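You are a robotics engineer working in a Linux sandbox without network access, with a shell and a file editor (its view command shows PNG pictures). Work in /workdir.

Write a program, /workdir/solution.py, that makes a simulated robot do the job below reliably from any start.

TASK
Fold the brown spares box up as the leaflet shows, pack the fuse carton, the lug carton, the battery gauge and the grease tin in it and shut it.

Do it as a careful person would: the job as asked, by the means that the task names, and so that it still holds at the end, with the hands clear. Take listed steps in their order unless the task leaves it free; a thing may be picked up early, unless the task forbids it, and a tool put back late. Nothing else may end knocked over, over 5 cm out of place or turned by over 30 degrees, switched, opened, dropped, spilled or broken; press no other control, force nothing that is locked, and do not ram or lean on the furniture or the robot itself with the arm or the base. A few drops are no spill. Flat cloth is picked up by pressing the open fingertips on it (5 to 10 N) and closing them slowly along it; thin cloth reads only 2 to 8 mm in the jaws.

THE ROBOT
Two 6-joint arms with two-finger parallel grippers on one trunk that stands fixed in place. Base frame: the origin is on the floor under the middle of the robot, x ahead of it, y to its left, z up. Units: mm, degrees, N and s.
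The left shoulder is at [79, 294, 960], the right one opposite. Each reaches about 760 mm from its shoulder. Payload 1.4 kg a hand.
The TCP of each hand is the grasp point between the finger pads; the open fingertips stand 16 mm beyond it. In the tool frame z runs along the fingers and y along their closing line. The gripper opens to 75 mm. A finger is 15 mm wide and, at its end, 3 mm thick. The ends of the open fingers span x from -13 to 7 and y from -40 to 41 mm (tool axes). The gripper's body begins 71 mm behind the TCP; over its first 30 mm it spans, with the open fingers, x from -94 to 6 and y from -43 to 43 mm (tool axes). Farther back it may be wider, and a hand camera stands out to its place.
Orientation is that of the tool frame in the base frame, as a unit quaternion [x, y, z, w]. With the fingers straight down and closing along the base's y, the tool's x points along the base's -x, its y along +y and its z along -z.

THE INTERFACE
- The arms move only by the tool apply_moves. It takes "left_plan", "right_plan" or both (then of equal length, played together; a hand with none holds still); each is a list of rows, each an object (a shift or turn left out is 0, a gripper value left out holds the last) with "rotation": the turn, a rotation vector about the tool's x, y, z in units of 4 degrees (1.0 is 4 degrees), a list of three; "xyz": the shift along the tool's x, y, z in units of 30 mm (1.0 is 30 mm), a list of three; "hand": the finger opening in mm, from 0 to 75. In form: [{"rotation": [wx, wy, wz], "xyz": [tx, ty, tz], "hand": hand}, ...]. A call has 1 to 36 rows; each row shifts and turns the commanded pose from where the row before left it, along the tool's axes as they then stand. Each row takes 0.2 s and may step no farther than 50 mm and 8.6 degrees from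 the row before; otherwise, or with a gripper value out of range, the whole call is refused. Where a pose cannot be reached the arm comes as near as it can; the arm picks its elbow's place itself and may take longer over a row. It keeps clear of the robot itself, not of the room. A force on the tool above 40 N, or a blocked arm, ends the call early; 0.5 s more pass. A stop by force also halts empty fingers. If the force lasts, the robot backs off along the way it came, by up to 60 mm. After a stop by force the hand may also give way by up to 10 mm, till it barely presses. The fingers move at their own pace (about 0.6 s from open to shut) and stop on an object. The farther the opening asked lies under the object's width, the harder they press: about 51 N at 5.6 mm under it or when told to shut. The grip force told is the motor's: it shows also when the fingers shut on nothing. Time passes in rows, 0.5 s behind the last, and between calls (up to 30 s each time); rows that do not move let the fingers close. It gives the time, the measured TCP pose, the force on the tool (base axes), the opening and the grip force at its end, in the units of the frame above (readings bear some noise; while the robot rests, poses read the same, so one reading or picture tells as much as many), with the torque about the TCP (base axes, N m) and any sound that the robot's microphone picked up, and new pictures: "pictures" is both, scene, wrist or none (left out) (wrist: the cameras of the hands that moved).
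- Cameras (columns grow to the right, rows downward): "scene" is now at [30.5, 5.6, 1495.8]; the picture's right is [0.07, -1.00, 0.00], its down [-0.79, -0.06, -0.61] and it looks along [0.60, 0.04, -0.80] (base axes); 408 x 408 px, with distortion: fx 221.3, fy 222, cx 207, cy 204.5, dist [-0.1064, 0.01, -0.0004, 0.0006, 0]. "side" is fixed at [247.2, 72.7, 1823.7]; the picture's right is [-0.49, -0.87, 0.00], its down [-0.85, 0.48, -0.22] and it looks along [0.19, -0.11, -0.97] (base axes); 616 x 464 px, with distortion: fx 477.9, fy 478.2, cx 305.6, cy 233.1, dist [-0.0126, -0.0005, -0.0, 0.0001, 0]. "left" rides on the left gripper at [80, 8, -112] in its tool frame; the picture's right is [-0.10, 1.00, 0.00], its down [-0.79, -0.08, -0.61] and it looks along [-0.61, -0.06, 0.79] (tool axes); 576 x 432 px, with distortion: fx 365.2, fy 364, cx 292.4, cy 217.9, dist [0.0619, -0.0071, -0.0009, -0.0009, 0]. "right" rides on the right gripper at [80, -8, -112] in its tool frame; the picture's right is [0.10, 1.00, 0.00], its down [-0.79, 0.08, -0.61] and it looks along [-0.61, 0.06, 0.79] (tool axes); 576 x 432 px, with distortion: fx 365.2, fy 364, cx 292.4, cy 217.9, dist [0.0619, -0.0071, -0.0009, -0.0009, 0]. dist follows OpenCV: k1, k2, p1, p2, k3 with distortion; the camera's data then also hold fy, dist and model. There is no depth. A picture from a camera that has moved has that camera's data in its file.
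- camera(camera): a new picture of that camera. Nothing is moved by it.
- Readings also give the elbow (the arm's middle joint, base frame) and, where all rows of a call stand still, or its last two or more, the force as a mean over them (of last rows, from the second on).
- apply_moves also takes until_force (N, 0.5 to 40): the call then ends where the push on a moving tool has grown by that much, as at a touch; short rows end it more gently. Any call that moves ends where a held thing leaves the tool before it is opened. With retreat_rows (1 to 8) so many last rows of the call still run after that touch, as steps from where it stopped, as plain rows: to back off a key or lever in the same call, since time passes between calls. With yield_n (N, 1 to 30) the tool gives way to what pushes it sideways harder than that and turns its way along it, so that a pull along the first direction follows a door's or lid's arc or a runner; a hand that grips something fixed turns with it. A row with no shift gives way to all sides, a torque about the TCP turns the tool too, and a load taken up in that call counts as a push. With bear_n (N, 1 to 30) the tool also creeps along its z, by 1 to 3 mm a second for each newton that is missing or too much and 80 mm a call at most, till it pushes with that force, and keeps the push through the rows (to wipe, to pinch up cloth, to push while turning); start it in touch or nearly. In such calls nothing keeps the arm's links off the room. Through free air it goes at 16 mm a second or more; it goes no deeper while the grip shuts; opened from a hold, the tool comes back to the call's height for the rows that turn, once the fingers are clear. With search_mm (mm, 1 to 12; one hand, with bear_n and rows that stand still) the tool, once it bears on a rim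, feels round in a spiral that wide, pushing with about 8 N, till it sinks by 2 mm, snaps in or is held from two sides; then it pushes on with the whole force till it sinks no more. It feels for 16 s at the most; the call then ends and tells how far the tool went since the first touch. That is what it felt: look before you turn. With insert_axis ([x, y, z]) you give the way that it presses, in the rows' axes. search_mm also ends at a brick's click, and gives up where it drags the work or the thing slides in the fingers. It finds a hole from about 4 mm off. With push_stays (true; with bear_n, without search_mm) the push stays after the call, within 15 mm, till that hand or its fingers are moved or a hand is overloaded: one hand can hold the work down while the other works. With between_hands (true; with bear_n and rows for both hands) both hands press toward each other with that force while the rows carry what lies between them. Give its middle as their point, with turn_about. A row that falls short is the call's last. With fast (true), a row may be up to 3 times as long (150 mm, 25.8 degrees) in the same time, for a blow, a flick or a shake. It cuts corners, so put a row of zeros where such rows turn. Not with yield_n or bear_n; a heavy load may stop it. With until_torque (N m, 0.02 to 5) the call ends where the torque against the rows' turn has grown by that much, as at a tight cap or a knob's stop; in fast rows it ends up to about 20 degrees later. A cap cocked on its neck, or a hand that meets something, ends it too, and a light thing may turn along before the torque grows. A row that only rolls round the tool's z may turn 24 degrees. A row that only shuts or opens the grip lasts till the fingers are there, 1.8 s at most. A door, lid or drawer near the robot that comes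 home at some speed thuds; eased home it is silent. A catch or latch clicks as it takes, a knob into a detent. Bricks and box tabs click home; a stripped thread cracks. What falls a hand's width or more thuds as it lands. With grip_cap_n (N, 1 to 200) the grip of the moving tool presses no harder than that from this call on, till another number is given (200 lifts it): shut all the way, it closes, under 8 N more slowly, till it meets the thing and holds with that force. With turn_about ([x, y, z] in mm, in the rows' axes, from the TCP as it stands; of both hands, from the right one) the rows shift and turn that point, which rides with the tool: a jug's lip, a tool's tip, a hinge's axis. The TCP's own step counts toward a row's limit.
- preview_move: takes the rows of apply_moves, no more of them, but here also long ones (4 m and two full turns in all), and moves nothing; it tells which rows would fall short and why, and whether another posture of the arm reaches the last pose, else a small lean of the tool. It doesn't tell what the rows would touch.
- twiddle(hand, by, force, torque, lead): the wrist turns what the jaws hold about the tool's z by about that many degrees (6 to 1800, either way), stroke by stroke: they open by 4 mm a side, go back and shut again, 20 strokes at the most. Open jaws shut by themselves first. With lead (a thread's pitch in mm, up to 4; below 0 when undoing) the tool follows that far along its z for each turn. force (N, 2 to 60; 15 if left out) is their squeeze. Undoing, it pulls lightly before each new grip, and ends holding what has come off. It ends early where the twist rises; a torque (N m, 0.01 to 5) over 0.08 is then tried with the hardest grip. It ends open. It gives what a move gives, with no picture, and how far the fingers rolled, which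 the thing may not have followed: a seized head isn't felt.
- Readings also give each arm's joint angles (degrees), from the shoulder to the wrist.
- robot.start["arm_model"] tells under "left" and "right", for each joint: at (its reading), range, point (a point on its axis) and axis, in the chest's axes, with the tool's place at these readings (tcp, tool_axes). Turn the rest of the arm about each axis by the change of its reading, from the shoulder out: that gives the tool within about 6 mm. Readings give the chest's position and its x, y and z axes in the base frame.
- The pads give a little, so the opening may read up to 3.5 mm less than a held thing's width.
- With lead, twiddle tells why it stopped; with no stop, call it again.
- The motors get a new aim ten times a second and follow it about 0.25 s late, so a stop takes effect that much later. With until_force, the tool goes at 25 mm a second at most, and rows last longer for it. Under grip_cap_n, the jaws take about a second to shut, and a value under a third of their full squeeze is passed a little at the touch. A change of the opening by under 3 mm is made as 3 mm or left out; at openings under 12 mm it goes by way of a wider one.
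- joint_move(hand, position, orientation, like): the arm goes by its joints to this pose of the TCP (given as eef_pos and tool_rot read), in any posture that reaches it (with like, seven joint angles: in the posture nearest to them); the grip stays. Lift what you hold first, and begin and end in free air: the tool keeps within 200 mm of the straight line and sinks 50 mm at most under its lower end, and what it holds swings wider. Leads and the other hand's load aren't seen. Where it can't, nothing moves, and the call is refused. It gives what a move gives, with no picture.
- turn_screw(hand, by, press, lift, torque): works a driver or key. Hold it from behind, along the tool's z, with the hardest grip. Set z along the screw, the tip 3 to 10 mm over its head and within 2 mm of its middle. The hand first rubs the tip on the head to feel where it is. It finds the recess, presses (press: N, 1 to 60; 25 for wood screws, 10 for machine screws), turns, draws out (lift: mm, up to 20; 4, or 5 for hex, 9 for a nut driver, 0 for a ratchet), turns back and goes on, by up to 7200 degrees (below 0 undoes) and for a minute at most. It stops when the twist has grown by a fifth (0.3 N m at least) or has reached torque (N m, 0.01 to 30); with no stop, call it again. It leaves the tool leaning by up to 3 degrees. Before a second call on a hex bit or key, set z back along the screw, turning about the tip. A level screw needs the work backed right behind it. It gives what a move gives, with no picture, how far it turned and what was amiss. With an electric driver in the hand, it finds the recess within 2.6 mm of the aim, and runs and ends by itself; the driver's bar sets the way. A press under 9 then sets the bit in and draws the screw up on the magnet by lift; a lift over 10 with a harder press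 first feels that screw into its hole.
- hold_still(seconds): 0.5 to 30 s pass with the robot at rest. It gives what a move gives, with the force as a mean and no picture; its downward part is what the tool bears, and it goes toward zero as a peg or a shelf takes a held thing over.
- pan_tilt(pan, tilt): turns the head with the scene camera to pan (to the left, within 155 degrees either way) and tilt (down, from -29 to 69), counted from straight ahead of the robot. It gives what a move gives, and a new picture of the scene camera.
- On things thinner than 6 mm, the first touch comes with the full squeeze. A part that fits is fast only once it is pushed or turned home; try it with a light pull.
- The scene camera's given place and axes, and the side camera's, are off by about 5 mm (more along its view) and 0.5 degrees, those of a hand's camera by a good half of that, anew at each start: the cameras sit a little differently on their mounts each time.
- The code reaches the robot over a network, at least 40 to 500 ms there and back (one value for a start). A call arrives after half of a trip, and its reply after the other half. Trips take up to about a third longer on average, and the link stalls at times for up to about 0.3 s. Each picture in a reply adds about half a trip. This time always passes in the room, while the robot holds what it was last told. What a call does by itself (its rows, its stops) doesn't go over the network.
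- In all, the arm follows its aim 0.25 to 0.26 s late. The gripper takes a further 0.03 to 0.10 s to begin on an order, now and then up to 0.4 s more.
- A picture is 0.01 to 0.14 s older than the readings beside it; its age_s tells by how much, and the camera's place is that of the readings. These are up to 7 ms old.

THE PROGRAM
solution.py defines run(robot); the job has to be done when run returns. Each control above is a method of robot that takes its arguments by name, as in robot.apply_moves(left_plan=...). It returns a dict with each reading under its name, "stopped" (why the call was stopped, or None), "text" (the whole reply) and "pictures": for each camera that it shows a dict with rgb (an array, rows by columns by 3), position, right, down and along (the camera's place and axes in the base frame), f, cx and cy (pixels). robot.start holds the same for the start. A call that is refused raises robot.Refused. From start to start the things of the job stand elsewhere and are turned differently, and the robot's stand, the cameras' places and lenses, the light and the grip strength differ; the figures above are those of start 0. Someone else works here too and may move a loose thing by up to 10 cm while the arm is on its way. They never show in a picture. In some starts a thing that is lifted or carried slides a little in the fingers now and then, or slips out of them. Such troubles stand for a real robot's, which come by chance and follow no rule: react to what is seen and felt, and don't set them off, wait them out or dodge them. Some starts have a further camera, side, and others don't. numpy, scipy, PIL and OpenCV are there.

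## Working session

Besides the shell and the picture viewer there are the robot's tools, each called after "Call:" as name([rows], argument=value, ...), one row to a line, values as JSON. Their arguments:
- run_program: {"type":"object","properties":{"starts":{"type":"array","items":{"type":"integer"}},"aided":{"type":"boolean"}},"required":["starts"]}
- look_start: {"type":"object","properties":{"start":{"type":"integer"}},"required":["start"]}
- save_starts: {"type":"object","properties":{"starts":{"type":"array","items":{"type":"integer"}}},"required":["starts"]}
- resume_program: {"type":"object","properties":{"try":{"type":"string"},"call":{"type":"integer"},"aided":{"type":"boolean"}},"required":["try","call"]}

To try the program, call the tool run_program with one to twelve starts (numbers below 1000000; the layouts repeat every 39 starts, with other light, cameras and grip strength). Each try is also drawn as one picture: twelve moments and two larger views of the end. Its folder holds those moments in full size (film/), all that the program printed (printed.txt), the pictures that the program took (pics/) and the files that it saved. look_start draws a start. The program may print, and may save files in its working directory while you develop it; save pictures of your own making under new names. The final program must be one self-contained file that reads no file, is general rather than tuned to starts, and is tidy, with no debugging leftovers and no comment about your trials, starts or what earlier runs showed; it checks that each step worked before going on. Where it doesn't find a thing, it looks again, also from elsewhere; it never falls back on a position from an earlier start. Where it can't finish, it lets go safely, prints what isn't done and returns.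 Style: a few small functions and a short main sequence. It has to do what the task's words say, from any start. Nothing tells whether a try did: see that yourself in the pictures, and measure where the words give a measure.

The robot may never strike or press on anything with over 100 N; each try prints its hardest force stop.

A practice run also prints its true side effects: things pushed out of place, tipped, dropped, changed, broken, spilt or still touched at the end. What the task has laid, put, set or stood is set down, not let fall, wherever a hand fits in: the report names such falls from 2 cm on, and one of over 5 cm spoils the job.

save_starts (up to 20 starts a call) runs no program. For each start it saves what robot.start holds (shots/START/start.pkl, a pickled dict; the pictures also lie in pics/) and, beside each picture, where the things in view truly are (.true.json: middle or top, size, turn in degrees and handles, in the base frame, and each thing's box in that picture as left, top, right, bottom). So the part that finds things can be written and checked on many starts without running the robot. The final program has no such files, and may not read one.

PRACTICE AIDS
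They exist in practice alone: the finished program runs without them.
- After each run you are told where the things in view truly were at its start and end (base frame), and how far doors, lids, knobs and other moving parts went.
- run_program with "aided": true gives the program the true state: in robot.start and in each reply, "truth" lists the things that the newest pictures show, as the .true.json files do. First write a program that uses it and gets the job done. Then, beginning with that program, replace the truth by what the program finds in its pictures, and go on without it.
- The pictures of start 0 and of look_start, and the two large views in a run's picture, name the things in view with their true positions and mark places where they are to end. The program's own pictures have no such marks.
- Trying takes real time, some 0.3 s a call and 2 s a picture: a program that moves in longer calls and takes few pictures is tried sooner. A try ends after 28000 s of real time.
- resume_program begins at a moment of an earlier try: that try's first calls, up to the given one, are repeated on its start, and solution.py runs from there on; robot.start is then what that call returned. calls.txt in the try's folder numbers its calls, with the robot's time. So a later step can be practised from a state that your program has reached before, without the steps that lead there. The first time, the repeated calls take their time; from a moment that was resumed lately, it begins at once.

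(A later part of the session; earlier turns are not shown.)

View /tmp/m.png

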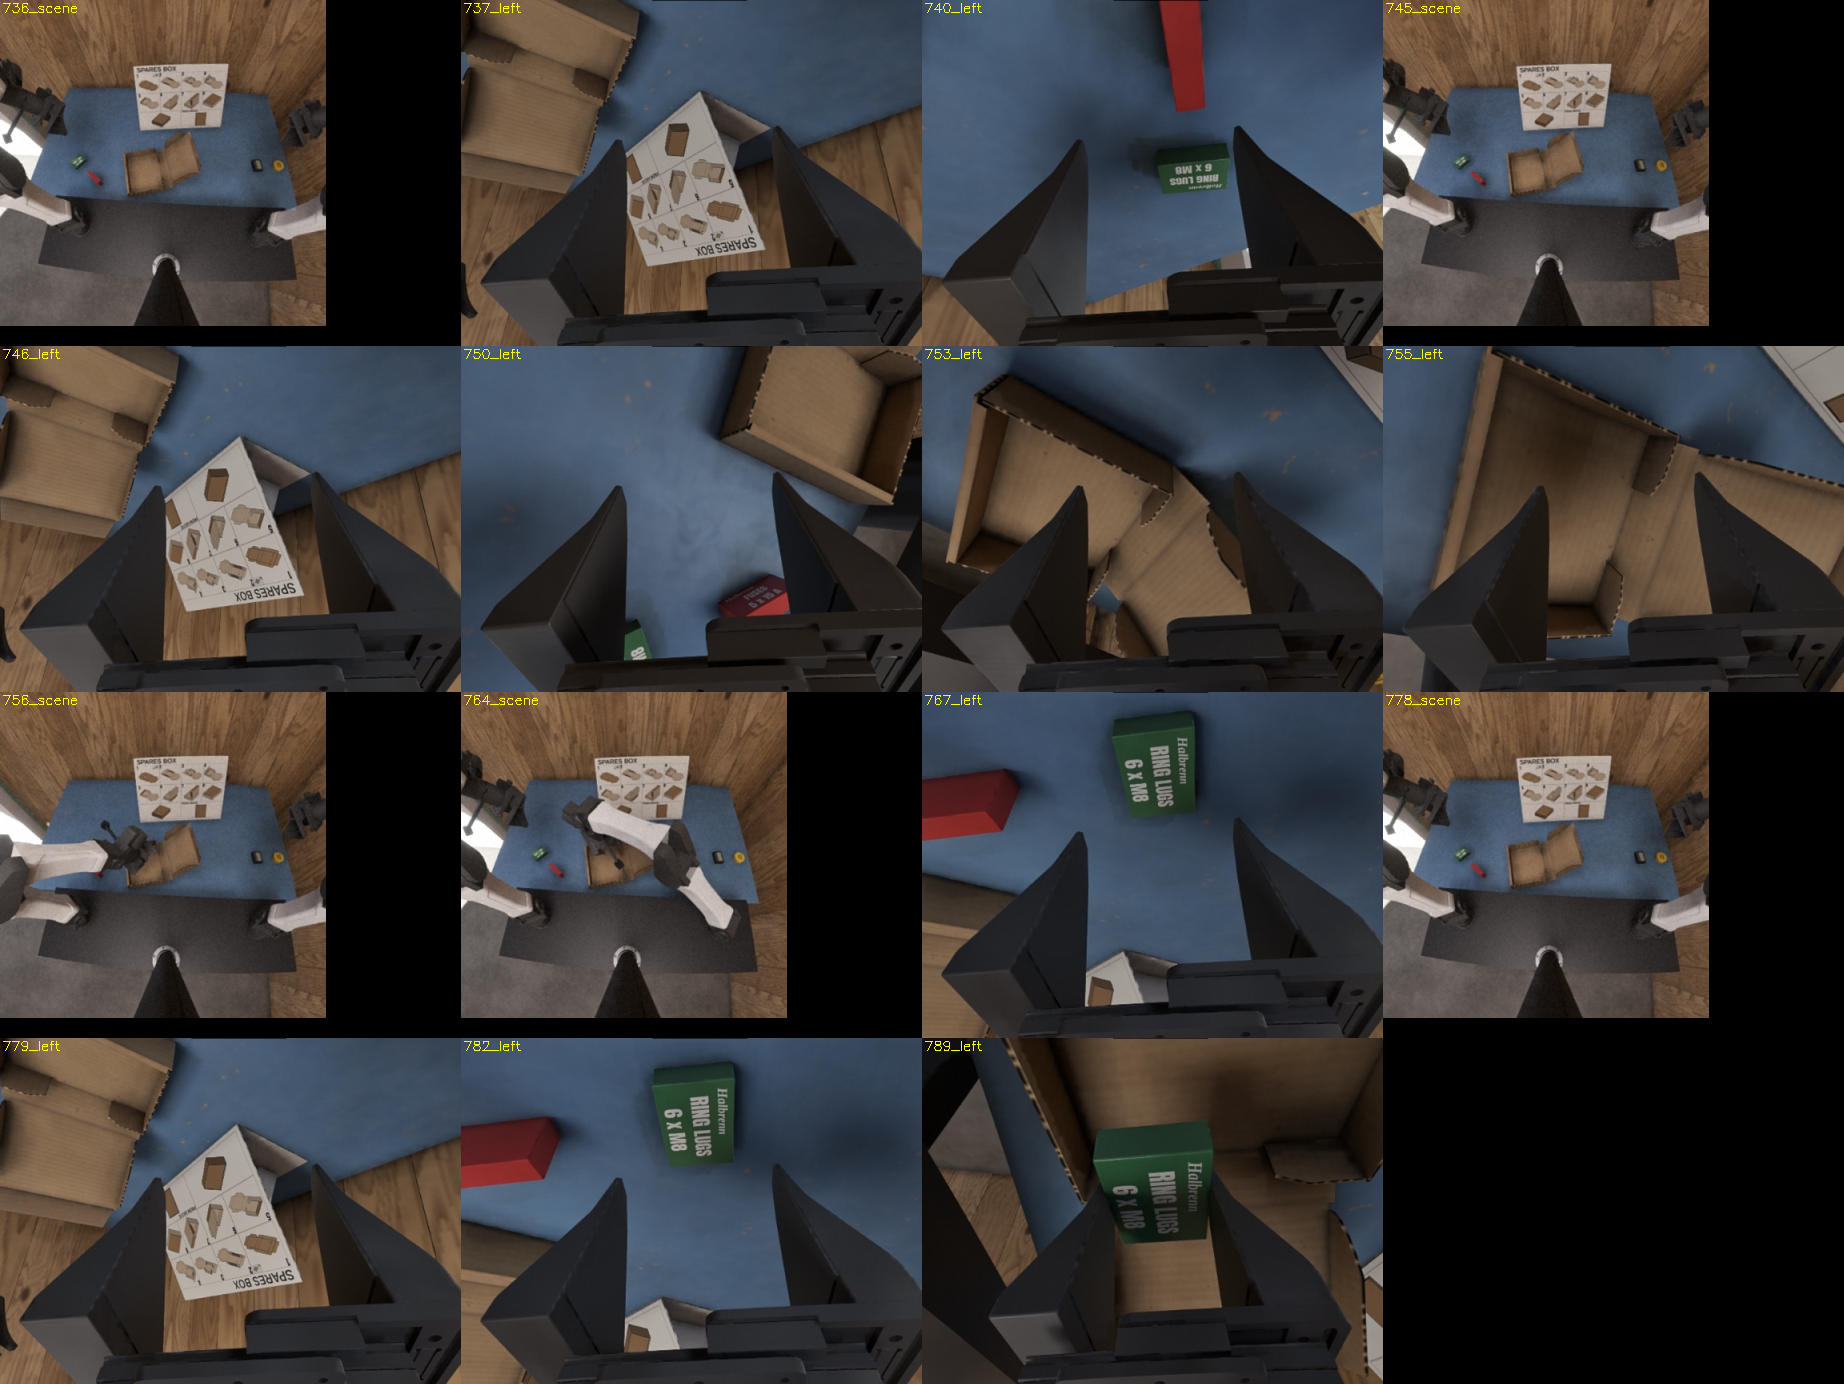

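```bash
cd /workdir; dev/q 096 94 200 | grep -v '^  ' | grep -v '^ [0-9]' | tail -42; grep -n -i "force\|stop" runs/096_start94/printed.txt | head -10 | cut -c1-250
```

```text
116 t295 P right side r [24 -1] L2,1 !!122 row 5 (right hand): 40 N AGAIN 
129 t317 ASIDE battery gauge [ 384 -512 0.] look_at [ 2 -6 -0.] 740.0 0.71 v-2 [rs=5]
145 t355 ASIDE grease tin [ 512 -480 0.] look_at [-5 -0 0.] 740.0 0.95 ~ again: the grease tin is not in the fingers []
163 t388 TOW r [372 8.] [ -1 -134.] L1,2 [369,-148,-7]
173 t410 P right side r [ 0 -1] L-1,0 w44>43 d-2>-2 [rs=24]
187 t436 P right side r [-24 -1] L-1,0 w40>35 d0>1 [rs=42]
201 t461 F right side r [118 30 0 1] L-2,-2 [362,-145,-8 rfe=-22 rbe=-22 rs=88]
216 t498 SLIDE r 1 [ 390 81 -158.] L0,-1 s16/2 s14/2 s15/2 s14/2 s15/2 s16/2 s15/1 s14/2 s15/2 s15/2 s15/2 s14/2 s14/1 s14/1 s14/1 s14/1 s11/1 s13/1 s13/1 s12/2 s13/1 [388,80,-157]
249 t570 P left side l [0 1] L-3,-1 w39>4 d-3>-5 [383,76,-158]
263 t597 P left side l [-24 1] L-2,1 w44>40 d0>-0 [381,73,-157 ls=18]
277 t623 P left side l [0 1] L-3,-1 w43>34 d2>0 [ls=36]
291 t650 F left side l [-118 0 15 -1] L-2,-3 [386,69,-158 lfe=-26 ls=89] {lbe=-25}
306 t687 F left front ear l [-123 -108 -75 -1] [ 60 170 3.] L0,0 L-3,1 [lfe=85 lbe=-26]
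328 t760 F right back ear r [123 108 -75 1] [ -60 -100 3.] L-3,1 L-2,0 [rbe=85]
350 t831 SLIDE l -1 [ 408 7 -174.] L-2,-2 s12/1 s12/1 s13/1 s11/1 [405,-3,-173]
366 t876 F right front ear r [ 123 -116 105 -1] [ -60 -100 3.] L-2,0 L0,-2 [rfe=85 ls=87]
388 t952 F left back ear r [-123 108 75 1] [ 60 -100 3.] L1,2 L-1,1 [] {lbe=86}
410 t1024 P top l [-24 1] L-1,2 w60>41 d9>6 [405,-8,-175 wt=13 lbe=84]
425 t1050 P top l [-24 1] L0,1 w58>47 d9>5 [wt=21]
439 t1074 rolling the front wall over l [0 1 0] [25 45 3.] L1,1 L-1,1
474 t1139 P left wing r [ 0 -1] L-1,2 w36>35 d-1>-1 [407,-14,-174 lw=17] {lw=27}
488 t1166 P right wing r [-15 1] L-1,0 w46>15 d12>7 [rw=12] {lw=26}
502 t1190 P right wing r [0 1] L-1,0 !!509 row 6 (right hand): 54 N AGAIN 
517 t1214 P flap r [ 0 -1] L1,1 w35>32 d-3>-1 [428,9,-166 flap=17] {lw=24}
531 t1239 P flap r [15 -1] L1,3 w36>28 d1>1 [flap=38] {lw=24}
545 t1265 SLIDE l -1 [ 390 -98 -167.] L-3,-2 s19/2 s18/2 s19/3 s20/3 s20/3 [395,-108,-167 ls=89] {lw=24}
562 t1320 P right wing r [15 1] L-1,0 w32>24 d4>3 [rw=48] {rw=44}
576 t1345 P left wing r [0 1] L-1,2 w36>30 d0>-1 [lw=30] {lw=33}
590 t1375 F left wing r [-111 211 -15 1] L-2,3 [403,-114,-166 lw=91]
605 t1431 SLIDE r 1 [379 -63 -1.] L-1,-2 s6/2 s7/2 s8/2 s7/2 s7/2 s10/2 s11/2 s11/3 s13/3 s13/3 s15/3 s16/3 s9/1 s10/2 s10/2 s8/2 s9/1 s9/1 s9/2 s9/2 s9/2 [394,-62,-1 rs=92]
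638 t1505 F right wing l [111 211 0 -1] L2,1 [387,-61,-1 rw=89]
653 t1562 raising the lid l [ 0 287 30 -1] [-45 0 3.] L1,2 L1,0 [flap=46] {bw=19}
673 t1611 raising the back wall l [0 1 0] [ 0 -10 3.] L0,0 L2,1 [rbe=88 lbe=86 bw=19 lid=9] {bw=40}
689 t1653 packing the fuse carton l [180 0] look_at [-4 2 2.] 740.0 1.00 ~ again: the fuse carton is not in the fingers [] {bw=40}
704 t1680 packing the fuse carton l [180 0] look_at [-2 2 0.] 740.0 1.00 L2,-1 v-2 v-1 v1 packed [ 0 -7 -0.] 1.00 [rbe=90 lbe=89 bw=40]
727 t1729 packing the lug carton l [180 0] look_at [-2 -0 -0.] 740.0 1.00 L4,-3 v-6 v0 v7 packed [-2 -5 -1.] 1.00 []
750 t1777 packing the battery gauge r [90 0] look_at [-3 -4 -1.] 740.0 0.94 L0,1 v-4 v-3 v-1 packed [ 0 -2 1.] 0.65 []
773 t1827 packing the grease tin r [0 0] look_at [-3 -5 0.] 740.0 0.77 again: the grease tin is not in the fingers []
786 t1854 packing the grease tin r [ 0 -30] look_at [ 3 -4 0.] 736.0 0.95 L1,-1 v-4 v-4 v-2 packed [-2 -2 0.] 0.65 []
809 t1898 shutting the lid l [0 1 0] [-32 -24 22.] L0,1 L0,1 L1,0
864 t1979 shutting the lid l [ 0 1 -15] [-32 -36 22.] L0,0 L2,-3 L2,-2?
 end[387,-63,-2 iw=98 wt=82 fw=90 rfe=90 lfe=90 rbe=90 lbe=89 rs=90 ls=90 bw=90 lid=93 flap=87 rw=89 lw=91]
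6:116 t295 DO lifting the right side r [24 -1]  L2,1 !!122 stopped in row 5 (right hand):  40 N  again: a move was cut short: stopped in row 5 (right hand): the force on the tool passed its limit at 40 N (the readings are from after the stop); the co
39:502 t1190 DO lifting the right wing r [0 1]  L-1,0 !!509 stopped in row 6 (right hand):  54 N  again: a move was cut short: stopped in row 6 (right hand): the force on the tool passed its limit at 54 N (the readings are from after the stop); the c
```

```bash
cd /workdir; for s in 89 85 90 96 78 91 93 97; do echo == $s; grep -n -i "again\|force\|stop" runs/096_start$s/printed.txt | cut -c1-260; done; cat dev/t35.py dev/t14.py dev/off.py; ls dev/ck | grep 096s79 | tr '\n' ' '
```

```text
== 89
18:349 t936 DO lifting the top l [24 -1]  L1,0 !!356 stopped in row 6 (left hand):  40 N  again: a move was cut short: stopped in row 6 (left hand): the force on the tool passed its limit at 40 N (the readings are from after the stop); the commanded pose is no
== 85
22:408 t1228 DO lifting the top l [-24   1]  L-2,0 !!414 stopped in row 2 (left hand):  40 N  again: a move was cut short: stopped in row 2 (left hand): the force on the tool passed its limit at 40 N (the readings are from after the stop); the commanded pose i
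66:  836 bw87 lid68 flap105 box [4. 1.] 0 A [21. 77.] B [-61.  61.] edge [-57.  70.] [ 2. -5. -2. -2. -5.  4.] again: the flap did not go in [bw=50 lid=40 flap=62]
== 90
6:117 t282 DO lifting the left side r [24 -1]  L-1,0 w40>33 d1>1 !!126 stopped in row 2 (right hand):  40 N  again: a move was cut short: stopped in row 2 (right hand): the force on the tool passed its limit at 40 N (the readings are from after the stop); the 
70:  988 bw90 lid63 flap36 box [1. 1.] 0 A [21. 80.] B [-115.  129.] edge [-90. 107.] [151.  62.] again: FORCED [lbe=90 bw=49 lid=34 flap=37] {flap=29}
== 96
3:73 t181 DO lifting the left side l [0 1]  L-2,-2 !!80 stopped in row 4 (left hand):  40 N  again: a move was cut short: stopped in row 4 (left hand): the force on the tool passed its limit at 40 N (the readings are from after the stop); the commanded pose is
47:654 t1603 DO packing the battery gauge r [ 90 -30]  look_at [2. 1. 2.] 732.0 0.91 ~ again: the battery gauge is not in the fingers [] {lbe=84}
55:  771 bw90 lid60 flap45 box [3. 1.] -0 A [21. 81.] B [-114.  126.] edge [-87. 109.] [150.  63.] again: FORCED [bw=48 lid=29] {lbe=85}
== 78
56:  793 bw90 lid63 flap45 box [-1.  2.] 0 A [19. 82.] B [-113.  135.] edge [-89. 101.] [150.  64.] again: FORCED [rbe=90 bw=90 lid=34] {bw=42 lid=43 flap=39}
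== 91
44:596 t1462 DO packing the fuse carton l [  0 -15]  look_at [-2.  1. -5.] 740.0 1.00 again: the fuse carton is not in the fingers [lbe=90 bw=40]
62:  747 bw89 lid67 flap103 box [-2.  1.] -0 A [19. 79.] B [-64.  61.] edge [-60.  70.] [ 2. -3. -1. -4. -3.  4.] again: the flap did not go in [ls=89 bw=89 lid=39 flap=60] {bw=47}
== 93
56:  819 bw90 lid61 flap37 box [-0.  1.] -1 A [14. 82.] B [-109.  130.] edge [-89. 112.] [152.  69.] again: FORCED [467,71,161 bw=90 lid=33 flap=37] {bw=43 lid=43 flap=24}
== 97
62:  775 bw84 lid71 flap106 box [-3.  3.] -1 A [22. 75.] B [-58.  61.] edge [-55.  69.] [-1. -9. -2. -2. -4.  4.] again: the flap did not go in [420,-3,174 bw=50 lid=40 flap=61]
def trial(robot):
    w=restore(robot,'092s63_698'); count=[0]; w.auto=False
    def aim_at(s,p,R,f=Arm.aim_at):
        print('\nAIM',s.side,extra(s.reply,400)); t=s.reply['time']; f(s,p,R); print(' ->',s.reply['time']-t,s.p-p,turn_of(s.R@R.T),extra(s.reply,400))
    Arm.aim_at=aim_at
    def limited(world,move,f=note):
        f(world,move); count[0]+=1; assert count[0]<=3
    globals()['note']=limited
    P=unfinished(w,TASKS); t=[t for t in P if isinstance(t,Lift)][0]; t.tried=()
    k=[k for k,(_,x) in enumerate(t.ways) if norm(np.hstack(x)-(0,287,45,-1))<2][0]
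    h,room=best_hold(w,w.box,t,w.arms[1],t.ways[k][1])
    try: perform(w,t,1,k,h)
    except Trouble as e: print('TROUBLE',e)
    work(w,TASKS)
def trial(robot):
    w=begin(robot); count=[0]
    def limited(world,move,f=note):
        f(world,move); count[0]+=move.func is not perform
        assert count[0]<32 and (move.func is not perform or len(move.args[1].tried)<(8 if isinstance(move.args[1],Pinch) else 3)) and world.arms[0].reply['time']<3000
    globals()['note']=limited
    work(w,TASKS); print(); show(w,'end',full=True)
exec(open('/workdir/dev/o1.py').read().split("if __name__")[0])
import glob
def offline(ck,survey=None):
    w=restore(Rb({}),ck)
    for a in w.arms: a.step=a.home
    if survey:
        d=pickle.load(open(survey,'rb')); w.box=Box(*d['found'][0],d['found'][1])
    free(w); return w
def last_survey(run): return [f for f in sorted(glob.glob('/workdir/runs/%s/look_*.pkl'%run)) if pickle.load(open(f,'rb'))['kind']=='survey'][-1]
096s79_107.pkl 096s79_123.pkl 096s79_138.pkl 096s79_159.pkl 096s79_173.pkl 096s79_187.pkl 096s79_201.pkl 096s79_216.pkl 096s79_238.pkl 096s79_262.pkl 096s79_284.pkl 096s79_306.pkl 096s79_322.pkl 096s79_337.pkl 096s79_359.pkl 096s79_373.pkl 096s79_387.pkl 096s79_401.pkl 096s79_439.pkl 096s79_453.pkl 096s79_467.pkl 096s79_481.pkl 096s79_495.pkl 096s79_509.pkl 096s79_523.pkl 096s79_537.pkl 096s79_551.pkl 096s79_567.pkl 096s79_581.pkl 096s79_596.pkl 096s79_616.pkl 096s79_631.pkl 096s79_65.pkl 096s79_651.pkl 096s79_668.pkl 096s79_684.pkl 096s79_697.pkl 096s79_724.pkl 096s79_739.pkl 096s79_762.pkl 096s79_785.pkl 096s79_79.pkl 096s79_93.pkl 
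```

```bash
cd /workdir; cat src/i_fold.py; cat dev/common.py
```

```text
# ---------------------------------------------------------------- the folds

def crease_line(box, name, along):
    """A point of a panel's crease, the crease's axis, and the way out from it over the flat blank."""
    parent, hinge, axis, _ = PANELS[name]
    return box.at(*(hinge + along * axis), parent), box.way(*axis, parent), box.way(*cross(EZ, axis), parent)


def astride(out, outer, tilt, roll):
    """Fingers down and closing along out, with this finger outermost; tilted along the crease and rolled about it."""
    return turned(roll * cross(out, EZ)) @ turned(-tilt * out) @ frame(-EZ, outer * cross(EZ, out))


class Pinch(Task):
    """Start a flat panel's fold: one fingertip presses beside the crease, the other's pad rolls the edge up."""
    inset, squeeze, press, roll, ease, learning, tries = 5, 20, 14, 49, 0, .8, 20

    def __init__(self, name, width, goal, shift, after=()):
        self.name, self.width, self.goal, self.after, self.result = name, width, goal, after, {name: goal}
        self.ways = [(.1 * abs(along), (along, outer)) for along in (0, shift, -shift) for outer in (1, -1)]
        self.touches = [n for n in PANELS if name in lineage(n)] + lineage(name)

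    def __str__(self):
        return 'lifting the ' + title(self.name)

    def done(self, box):
        return box.angles[self.name] >= self.goal - self.ease * len(self.tried)

    def step(self, box, way, roll, opening, inset, lift=0, inner=0, outer=0, moment=0):
        along, finger = way
        point, axis, out = crease_line(box, self.name, along)
        tip = point - inset * out + (HALF + lift) * EZ
        step = with_tip(tip, astride(out, finger, 0, roll), opening, -finger)
        return step.pushing(-inner * EZ, tip, moment * axis).pushing(-outer * EZ, step.tip(finger))

    def hover(self, box, way):
        return self.step(box, way, -3, 75, 14, 60)

    def path(self, box, way):
        return [self.hover(box, way), self.step(box, way, -4, self.width + self.inset + 4, self.inset, 0, self.press, 3),
                self.step(box, way, self.roll, self.width, 0, 0, self.press, 0, .25)]

    def footing(self, way):
        point, _, out = crease_line(Box(0, 0, 0), self.name, way[0])
        return [(point + d * out)[:2] for d in (-20, self.width + 10)]

    def do(self, world, arm, way, _):
        box = approach(world, arm, self.hover(world.box, way))
        rest, (point, axis, out) = box.angles[self.name], crease_line(box, self.name, way[0])
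        first, span = self.inset + self.learning * arm.creep * (rest < 26), self.width * cosd(rest)
        opening, roll = span + first + 3.5, self.roll if rest < 26 else 30
        at, level, d, press = partial(self.step, box, way), -np.degrees(np.arcsin(3 / opening)), first, self.press

        def inset():
            return np.clip((point - arm.pose().tip(-way[1])) @ out, -5, 20)
        arm.go(at(level, opening, d, 30), at(level, opening, d, 8), pace=15)
        d += first - inset()
        arm.go(at(level, opening, d, 5), at(level, opening, d), at(level, opening, d, 0, press / 2, press / 2 - 1), pace=4)
        level += turn_of(arm.pose().R @ arm.step.R.T) @ axis
        d, lift = inset(), (arm.pose().tip(-way[1]) - arm.step.tip(-way[1]))[2]
        arm.go(at(level, opening, d, lift, press - 1, 3), pace=4)
        arm.grip = self.squeeze
        arm.go(*[at(level, span - 1.5 + d, d, lift, press - 1, 3)] * 3, pace=3)
        d, width = inset(), arm.width
        if self.learning and rest < 10:
            arm.creep = np.clip(arm.creep + np.clip(span - 1.5 - width, -4, 6), -4, 12)
        arm.go(at(level + 2, width, d, lift, press, 0, .12), at(roll, width, d, lift, press, 0, .25), pace=80)
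        print(' w%.0f>%.0f d%.0f>%.0f' % (width, arm.width, d, inset()), end='')  #DEV
        d = inset()
        arm.go(at(roll / 2, arm.width, d, lift, 8), pace=25)
        arm.grip = 0
        arm.go(at(roll / 2, opening + 4, d, lift, 2), at(10, opening + 4, d, 20), pace=8)
        arm.go(self.hover(box, way), pace=20)


class TopPinch(Pinch):
    """The fingertip keeps off the narrow wall top, or the inner wall's crease would give; the hand rolls between the ears."""
    inset, squeeze, press, roll, ease, learning = 9, 15, 16, 42, .8, 0

    def __init__(self, ears, behind):
        super().__init__('top', 53.3, 17, 0, ears)
        self.behind = behind
        self.ways, self.touches = [(0, (24, -1)), (0, (-24, 1))], self.touches + [ear.name for ear in ears]


class Twist(Task):
    """Take a panel by its faces and fold it far past square, since the card springs back."""

    def __init__(self, name, goal=0, after=()):
        self.name, self.goal, self.after, self.result = name, goal, after, {name: 87}
        self.touches = [n for n in PANELS if name in lineage(n)]

    def __str__(self):
        return 'folding the ' + title(self.name)

    def done(self, box):
        return box.angles[self.name] >= self.goal - 2.5 * len(self.tried)

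    def step(self, box, way, angle, opening, back=0):
        tip, lean, finger = way
        box, z = box.bent({self.name: angle}), turned(lean * EZ) @ cross(PANELS[self.name][2], EZ)
        R = frame(box.way(*z, self.name), finger * box.way(*cross(EZ, z), self.name))
        return with_tip(box.at(*tip, HALF, self.name) - back * R[:, 2], R, opening)

    def check_grip(self, arm):
        arm.wait()
        if arm.width < .8:
            raise Trouble('the fingers missed the ' + title(self.name))


class Handle(Twist):
    """A raised panel that hinges on one lying on the table; pushing down on the crease keeps that one there."""

    def __init__(self, name, goal=0, after=()):
        super().__init__(name, goal, after)
        _, hinge, axis, outline = PANELS[name]
        self.out = cross(EZ, axis)
        self.width = ((outline - hinge) @ self.out).max()
        depth = max(19, self.width - 27)
        self.ways = [(.1 * abs(lean) + .05 * abs(along), ((hinge + along * axis + depth * self.out)[:2], lean, finger))
                     for along in (0, 30, -30) for lean in (0, 15, -15, 30, -30, 45, -45) for finger in (1, -1)]

    def loaded(self, box, way, angle, moment=0, down=8):
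        point, axis, _ = crease_line(box, self.name, 0)
        step = self.step(box, way, angle, 3)
        return step.pushing(-down * EZ, point + axis * ((step.tip() - point) @ axis), moment * axis)

    def path(self, box, way):
        return [self.step(box, way, 82, 55, 45), self.step(box, way, 82, 55), self.loaded(box, way, 87, 0, 3)]

    def footing(self, way):
        return [way[0] - 20 * self.out[:2]]

    def take(self, world, arm, way):
        box = approach(world, arm, self.step(world.box, way, 82, 55, 45))
        rest, out = box.angles[self.name], crease_line(box, self.name, 0)[2]
        shift = out * max(0, self.width * cosd(rest) - 21) - EZ * np.interp(rest, (35, 60), (7, 0))
        arm.go(*(step.but(shift) for step in Handle.path(self, box, way)[:2]))
        arm.grip = 30
        arm.go(self.loaded(box, way, 87, 0, 3), pace=4)
        arm.grip = 200
        self.check_grip(arm)
        return box

    def leave(self, world, arm, way, box):
        arm.grip, world.box = 0, box
        arm.go(self.step(box, way, 89, 55))
        arm.go(self.step(box, way, 85, 55, 45))


class Wall(Handle):
    def __init__(self, name, goal, after, moment, seconds):
        super().__init__(name, goal, after)
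        self.turns, self.seconds = ((120, .15), (135, .2), (148, .3), (155, moment)), seconds
        self.result.update({ear: -28 for ear in PANELS if PANELS[ear][0] == name})

    def path(self, box, way):
        return super().path(box, way)[::2] + [self.loaded(box, way, *turn) for turn in (self.turns[0], self.turns[-1])]

    def footing(self, way):
        return [way[0] - d * self.out[:2] for d in (10, 140)]

    def do(self, world, arm, way, _):
        box = self.take(world, arm, way)
        arm.go(*(self.loaded(box, way, *turn) for turn in self.turns), pace=8)
        world.robot.hold_still(seconds=self.seconds)
        arm.go(self.loaded(box, way, 120, 0, 5), self.loaded(box, way, 90, 0, 3))
        self.leave(world, arm, way, box)


def best_tow(world, arms, tips, shift, items=None):
    """An arm, its step and the shift, to pull a thing along with a fingertip on one of these points; or None."""
    found = []
    for arm in arms:
        steps, room, cost = presses(world, arm, world.box, tips, 7, items)
        for end in (steps.but(shift), steps.but(shift + 60 * EZ)):
            room = least(room, arm_room(world, arm, end, items=items),
                         30 if items is None else world.box.gap(arm.balls(end)[:, ::2], world.box.flat()))
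        found += [(room[k] - cost[k], arm, steps[k], shift) for k in np.argsort(cost - room)[:1] if room[k] > ENOUGH]
    return max(found, key=lambda option: option[0])[1:] if found else None


def tow(world, *grips):
    for arm, step, _ in grips:
        press_down(world, arm, step)
    play({arm: [step.but(part * shift).pushing(step.force + 3.3 * unit(shift)) for part in np.linspace(.1, 1, 6)]
          for arm, step, shift in grips}, 8)
    for arm, _, _ in grips:
        lift_off(arm)
    park(world, *world.arms)


def towing(world, place):
    """A move that pulls the box to a place: with one fingertip, or with one of each hand if it is to turn; or None."""
    box, end = world.box, world.box.moved(*place)
    if end.yaw == box.yaw:
        grip = best_tow(world, world.arms, box.spots([(0, 45), (30, 45), (-30, 45)]), end.t - box.t)
        return grip and partial(tow, world, grip)
    for arms, ys in itertools.product((world.arms, world.arms[::-1]), ((-50, 220), (-50, 160), (10, 240))):
        grips = [best_tow(world, [arm], box.spots([(0, y)]), end.at(0, y) - box.at(0, y)) for arm, y in zip(arms, ys)]
        if all(grips) and 'lid' in box.flat():
            (_, a, a_shift), (_, b, b_shift) = grips
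            if all(apart(arms[0], a.but(part * a_shift), arms[1], b.but(part * b_shift)) > 20 for part in (0, .5, 1)):
                return partial(tow, world, *grips)


def handles(box):
    """The sides that stand high enough to be taken by their faces; the hand keeps off ears that are folded in."""
    found = [Handle(('side', s)) for s in (1, -1) if box.angles['side', s] >= 35]
    for handle in found:
        handle.touches = [name for name in handle.touches if name == handle.name or box.angles[name] < 45]
        others = [name for name in PANELS if name not in box.loose_ears()]
        handle.ways = [(cost, way) for cost, way in handle.ways
                       if box.gap(hand_balls(*handle.loaded(box, way, 87).but(opening=55).parts[:3]), others) > 18]
    return found


def slide(world, handle, arm, way, path):
    """Slide the box along a path by a raised side; where it catches, draw it back and bear down harder, once."""
    world.before = {handle.name: world.box.angles[handle.name],
                    **{ear: 40 for ear in world.box.loose_ears() if handle.name in lineage(ear)}}
    box = handle.take(world, arm, way).bent({handle.name: max(45, world.before[handle.name])})
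    boxes, k = [box.moved(*p) for p in path + np.linspace(vec(*box.place) - path[0], 0, len(path))], 0

    def follows(a, b, down):
        drag = (.3 + .5 * down + .3 * len(world.packed)) * unit(b.t - a.t)
        arm.go(handle.loaded(b, way, 89, 0, down).pushing(drag), pace=18)
        print(' s%.0f/%.0f' % (norm(arm.pose().tip() - arm.step.tip()), norm(turn_of(arm.pose().R @ arm.step.R.T))), end='')  #DEV
        return norm(arm.pose().tip() - arm.step.tip()) < 27 and norm(turn_of(arm.pose().R @ arm.step.R.T)) < 9
    for down in (3, 6):
        while k + 1 < len(boxes) and follows(boxes[k], boxes[k + 1], down):
            k += 1
        if k + 1 < len(boxes):
            caught, k, world.heading = boxes[k + 1], max(k - 1, 0), []
            follows(caught, boxes[k], down)
    arm.go(handle.loaded(boxes[k], way, 89, 0, 1))
    handle.leave(world, arm, way, boxes[k])
    park(world, arm)


def sliding(world, path):
    """A move that takes the box as far along a path as one grip allows, and that part of the path; or None."""
    found = []
    for handle in handles(world.box):
        rooms, costs = np.minimum.accumulate(way_rooms(world, handle, path)), handle.costs()
        found += [(n + (rooms[n, i, k] - costs[i, k]) / 50, partial(slide, world, handle, world.arms[i], handle.ways[k][1]), n)
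                  for n, i, k in np.argwhere(rooms >= ENOUGH) if n > 1]
    if found:
        _, move, n = max(found, key=lambda option: option[0])
        return partial(move, path[:n + 1]), path[:n + 1]
    for n, turning in itertools.product(range(len(path) - 1, 0, -2), (True, False)):
        end = vec(*path[n, :2], path[n, 2] if turning and abs(path[n, 2] - path[0, 2]) > 6 else path[0, 2])
        straight = np.linspace(path[0], end, n + 1)
        room = np.minimum(*lying_room(world, straight)[:2])
        move = slide_length(path[0], end) > 20 and room[1:].min() > min(room[0], -15) and towing(world, end)
        if move:
            return move, straight


class Ear(Twist):
    """An ear of a standing side, taken from above while the other hand holds the box down."""
    hold = 12

    def __init__(self, name, goal, after):
        super().__init__(name, goal, after)
        self.s, self.f = name[1], PANELS[name][2][0]
        self.ways = [(.1 * abs(lean - 10) + 4 * (finger < 0),
                      (vec(138 - 16 * cosd(lean), 112 - 16 * sind(lean)) * (self.s, self.f),
                       self.s * self.f * (lean - 90), self.s * self.f * finger))
                     for finger, leans in ((1, (-15, 0, 15, 30, 45)), (-1, (15, 25, 35, 45))) for lean in leans]

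    def path(self, box, way):
        if not self.ready():
            box = box.bent({('side', self.s): 88, self.name: -30})
        rest = box.angles[self.name]
        return [self.step(box, way, *at) for at in ((rest, 30, 40), (rest, 30), (.7 * rest + 46, 3),
                                                    (.3 * rest + 107, 3), (153, 3), (85, 20, 40))]

    def holds(self, box, way):
        return [(x, y) for y in (-self.f * 45, 110, 170, -100, 240) for x in (-60 * self.s, 0, 60 * self.s)
                if y > -70 or 'front' in box.flat()]

    def do(self, world, arm, way, hold):
        box = approach(world, arm, self.path(world.box, way)[0])
        rest, (point, axis, _) = box.angles[self.name], crease_line(box, self.name, 0)
        lever = (point - hold.tip()) * (1, 1, 0)

        def turning(angle, moment):
            force = 1000 * moment * axis[2] * cross(lever, EZ) / (lever @ lever)
            return self.step(box, way, angle, 3).pushing(force, point, moment * axis)
        arm.go(*self.path(box, way)[:2])
        arm.grip = 200
        arm.go(turning(rest, 0))
        self.check_grip(arm)
        arm.go(*(turning(angle, .08) for angle in np.linspace(rest, 153, 14)[1:]), turning(153, .25), pace=10)
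        world.robot.hold_still(seconds=10)
        arm.go(*(turning(angle, 0) for angle in (136, 119, 102, 85)))
        arm.grip = 0
        arm.go(self.step(box, way, 85, 20))
        arm.go(self.step(box, way, 85, 20, 40))
import pickle,os,time
np.set_printoptions(suppress=True,linewidth=200,precision=1)
SHORT={'inner wall':'iw','wall top':'wt','front wall':'fw','right front ear':'rfe','left front ear':'lfe','right back ear':'rbe','left back ear':'lbe','right side':'rs','left side':'ls','back wall':'bw','lid':'lid','lid flap':'flap','right lid wing':'rw','left lid wing':'lw'}
KEY={'iw':'inner','wt':'top','fw':'front','rfe':('front ear',1),'lfe':('front ear',-1),'rbe':('back ear',1),'lbe':('back ear',-1),'rs':('side',1),'ls':('side',-1),'bw':'back','lid':'lid','flap':'flap','rw':('wing',1),'lw':('wing',-1)}
ITEM_NAMES=('fuse carton','lug carton','battery gauge','grease tin')
def things(o):
    t=o.get('truth'); t=t if isinstance(t,list) else t['things']
    return {x['name'].replace('brown spares box','').strip():x for x in t}
LAST={}; SEEN={}
def mine(t):
    a,b=LAST.get('frame',(ZERO,ZERO)); d=wrap(b[2]-a[2]); return b+turned(d*EZ)@vec(*(t['centre'][:2]-a[:2]),0)+EZ*(t['yaw']+d-b[2])
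def true_box():
    T=LAST; return Box(*mine(T['']),{KEY[v]:T[k]['now'] for k,v in SHORT.items() if k in T})
PLACE=[ZERO]
def report(tag='',full=False):
    T=LAST; now={v:round(T[k]['now']) for k,v in SHORT.items() if k in T}; p=vec(*T['']['centre'][:2],T['']['yaw'])
    ch=[f"{v}={a}" for v,a in now.items() if abs(a-SEEN.get(v,0))>1.5 or full and a]; SEEN.update({v:a for v,a in now.items() if abs(a-SEEN.get(v,0))>1.5})
    if norm((p-PLACE[0])*(1,1,2))>3 or full: ch.insert(0,'%d,%d,%d'%tuple(p)); PLACE[0]=p
    print(' %s[%s%s]'%(tag,' '.join(ch),' tilt%s'%T['']['tilt'] if T['']['tilt'] else ''),end='')
def show(world,tag='',cam=None,full=False):
    world.robot.camera(camera=cam or ('side' if world.side else 'scene')); report(tag,full); return true_box()
def packed_view(view):
    pic=view.pic
    return dict(pic={**pic,'rgb':cv2.imencode('.png',pic['rgb'])[1]},R=view.start[0],t=view.start[1],hidden=np.packbits(np.isnan(view.brown)),gains=view.gains,side=view.side)
def keep(world,kind,views,old,before,**more):
    b=true_box()
    pickle.dump(dict(kind=kind,views=[packed_view(v) for v in views],prior=(old.place,old.angles),true=(b.place,b.angles),before=before,found=(world.box.place,world.box.angles),
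        items={n:mine(LAST[n]) for n in ITEM_NAMES if n in LAST},doing=getattr(world,'doing',''),table=world.table.__dict__,**more),open('look_%04d.pkl'%world.robot.n,'wb'))
def extra(o,n=150):
    return ' | '.join(l for l in o['text'].split('\n') if not l.startswith(('time','left_','right_','chest','head','left joints','right joints','stops so far')))[:n]
def say(arm,box,tag=''):
    s=arm.pose(); print(tag,arm.side[0],'tip',(s.tip()-box.t)@box.R,'err',(s.tip()-arm.step.tip())@box.R,turn_of(s.R@arm.step.R.T)@box.R,'w %.1f'%arm.width,'g%.0f'%arm.reply[arm.side+'_gripper_force'],extra(arm.reply),end='')
def describe(world,move):
    f,a=move.func,move.args
    if f is perform:
        _,task,i,k,h=a; arm,way=world.arms[i],task.ways[k][1]; return 'DO %s %s %s %s'%(task,arm.side[0],np.hstack(way).round().astype(int),'' if h is None else ((h.tip()-world.box.t)@world.box.R).round())
    if f is slide: return 'SLIDE %s %s %s'%(a[2].side[0],a[1].name[1],a[-1][-1].round())
    if f is tow: return 'TOW '+' '.join('%s %s %s'%(g[0].side[0],g[1].tip().round()[:2],g[2].round()[:2]) for g in a[1:])
    return 'ASIDE %s %s'%(a[3].name,a[3].place)
def note(world,move):
    world.doing=describe(world,move); print('\n%d t%.0f'%(world.robot.n,max(a.reply['time'] for a in world.arms)),world.doing,end='')
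    if getattr(world,'auto',None): save(world)
def near_yaw(b,old): return b.moved(b.x,b.y,old.yaw+wrap(b.yaw-old.yaw)) if old else b
def probe(world,arm,box,rear,helper,short=None):
    robot=world.robot
    robot.camera(camera='side' if world.side else 'scene')
    T=LAST; b=true_box(); s=arm.pose(); at=lambda p:((p-b.t)@b.R)[1:].round()
    print('\n  %d'%robot.n,' '.join('%s%.0f'%(SHORT[k]*(k in robot.fresh) or '?',T[k]['now']) for k in ('back wall','lid','lid flap')),'box',((b.t-box.t)@box.R)[:2].round(),'%.0f'%wrap(b.yaw-box.yaw),
        'A',at(s.tip()),'B',at(helper.pose().tip()),'edge',at(b.at(0,307,HALF,'flap')),'' if short is None else short.round(),end='')
RealWorld=World
class World(RealWorld):
    shot=[]
    def __init__(s,robot):
        RealWorld.__init__(s,robot); s.side='side' in robot.start['pictures']; s.auto=True
    def view(s,arm=None):
        v=RealWorld.view(s,arm); v.pic=s.robot.pic; v.start=v.R,v.t; v.gains=arm.gains if arm else s.gains; v.side=arm and arm.side; s.shot=s.shot[-11:]+[v]; return v
    def look(s,arm):
        s.shot=[]; old=s.box
        try: return RealWorld.look(s,arm)
        finally: keep(s,'look',s.shot,old,s.before); d=(s.box.t-true_box().t)@s.box.R; print(' L%d,%d%s'%(round(d[0]),round(d[1]),'?'*(len(s.shot)-1)),end='')
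    def survey(s):
        s.shot=[]; old,before=s.box,s.before
        try: RealWorld.survey(s)
        finally:
            keep(s,'survey',s.shot,old,before); report(); t=true_box(); b=s.box; d=(b.t-t.t)@b.R; dy=wrap(b.yaw-t.yaw)
            off=['%s=%.0f'%(v,b.angles[k]) for v,k in KEY.items() if abs(b.angles[k]-t.angles[k])>5 or k in before and v not in('iw',) and len(before)==1 and abs(b.angles[k]-t.angles[k])>3]
            if norm(d[:2])>4 or abs(dy)>1.5: off.insert(0,'e%.0f,%.0f,%.0f'%(d[0],d[1],dy))
            for n,i in s.items.items():
                if n in LAST and norm((i.place-mine(LAST[n]))[:2])>14: off.append('%s off %.0f'%(n[:3],norm((i.place-mine(LAST[n]))[:2])))
            if len(s.shot)>3: off.append('views%d'%len(s.shot))
            if off: print(' {%s}'%' '.join(off),end='')
_calibrate=calibrate
def calibrate(world,arm):
    m=_calibrate(world,arm); print(' cal %s %.2f'%(arm.side[0],m),end=''); return m
class Counted:
    def __init__(s,r): s.r=r; s.n=0; s.bad=0; s.start=r.start; s.Refused=r.Refused
    def __getattr__(s,k):
        f=getattr(s.r,k)
        def g(**kw):
            s.n+=1; o=f(**kw)
            if k=='camera':
                s.pic=o['pictures'][kw['camera']]
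                if o.get('truth'): s.fresh=things(o); LAST.update(s.fresh)
            if o.get('stopped') or (k!='preview_move' and 'out of reach' in o.get('text','')) or 'leant' in o.get('text',''):
                left='left the tool' in (o.get('stopped') or ''); print(' ~' if left else ' !!%d %s'%(s.n,extra(o,150).replace('approached as far as the arm can','').replace('the force on the tool passed its limit at','').replace('(the readings are from after the stop)','').split('; the comm')[0]),end=''); s.bad+=not left; assert s.bad<15
            for sound in ('click','thud','crack'):
                if sound in o.get('text',''): print(' *'+sound,end='')
            return o
        return g
def save(world):
    r=world.robot; d=[{k:(v.parts if isinstance(v,Step) else v) for k,v in a.__dict__.items() if k not in('robot','path','pair')} for a in world.arms]
    for x in d: x['reply']={k:v for k,v in x['reply'].items() if k!='pictures'}
    os.makedirs('/workdir/dev/ck',exist_ok=True); b=world.box
    W=dict(gains=world.gains,side=world.side,head=world.head,packed=world.packed,heading=world.heading)
    pickle.dump((d,dict(LAST),r.n,world.table.__dict__,W,(b.place,b.angles),{n:i.place for n,i in world.items.items()},[t.tried for t in TASKS]),open('/workdir/dev/ck/%s_%d.pkl'%(os.path.basename(os.getcwd()).replace('_start','s'),r.n),'wb'))
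TASKS=[]
def restore(robot,name):
    d,last,n,T,W,box,items,tried=pickle.load(open('/workdir/dev/ck/%s.pkl'%name,'rb')); LAST.update(last); robot.n=n
    w=World.__new__(World); w.robot=robot; w.arms=[]; w.missed=[]; w.before={}; w.rng=np.random.default_rng(n); w.auto=True; w.table=Table.__new__(Table); w.table.__dict__.update(T); w.__dict__.update(W)
    w.box=Box(*box[0],box[1]); w.items={n:Item(n,*p) for n,p in items.items()}
    for x in d:
        a=Arm.__new__(Arm); a.creep=0; a.taken=None; a.__dict__.update(x); a.robot=robot; a.step=Step(*x['step']); a.home=Step(*x['home']); a.parked=a.balls(a.home,HAND_OUTLINE)[2:]; w.arms.append(a); a.pair=w.arms
    TASKS[:]=all_tasks(w)
    for t,k in zip(TASKS,tried): t.tried=k
    return w
def begin(robot):
    w=World(robot); TASKS[:]=all_tasks(w); go_home(w); prepare(w); t=vec(*true_box().place); LAST['frame']=t,vec(*w.box.place); print(' frame',(w.box.place-t).round(1),'edge',w.table.edge,end=''); return w
def run(robot):
    try: trial(Counted(robot))
    except Exception:
        import traceback; traceback.print_exc(file=__import__('sys').stdout)
    print('\n'*2500)
def rprobe(world,arm,box,way):
    robot=world.robot; o=arm.reply; robot.camera(camera='side' if world.side else 'scene'); T=LAST; b=true_box(); s=arm.pose()
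    at=lambda p:((p-b.t)@b.R+76.5*EY)[1:].round()
    print('\n  %d'%robot.n,','.join('%.0f%s'%(T[k]['now'],'?'*(k not in robot.fresh)) for k in ('front wall','wall top','inner wall')),'in',at(s.tip(-way[1])),'out',at(s.tip(way[1])),'cmd',at(arm.step.tip(-way[1])),
      'lean%.0f'%np.degrees(np.arcsin(s.R[:,2]@b.R[:,1])),'w%.1f g%.0f'%(arm.width,o[arm.side+'_gripper_force']),'F',(vec(*o[arm.side+'_force'])@b.R).round(),'tab',at(b.at(50,-180.7,HALF,'inner')),'z%.0f'%T['']['centre'][2],T['']['tilt'],end='')
```

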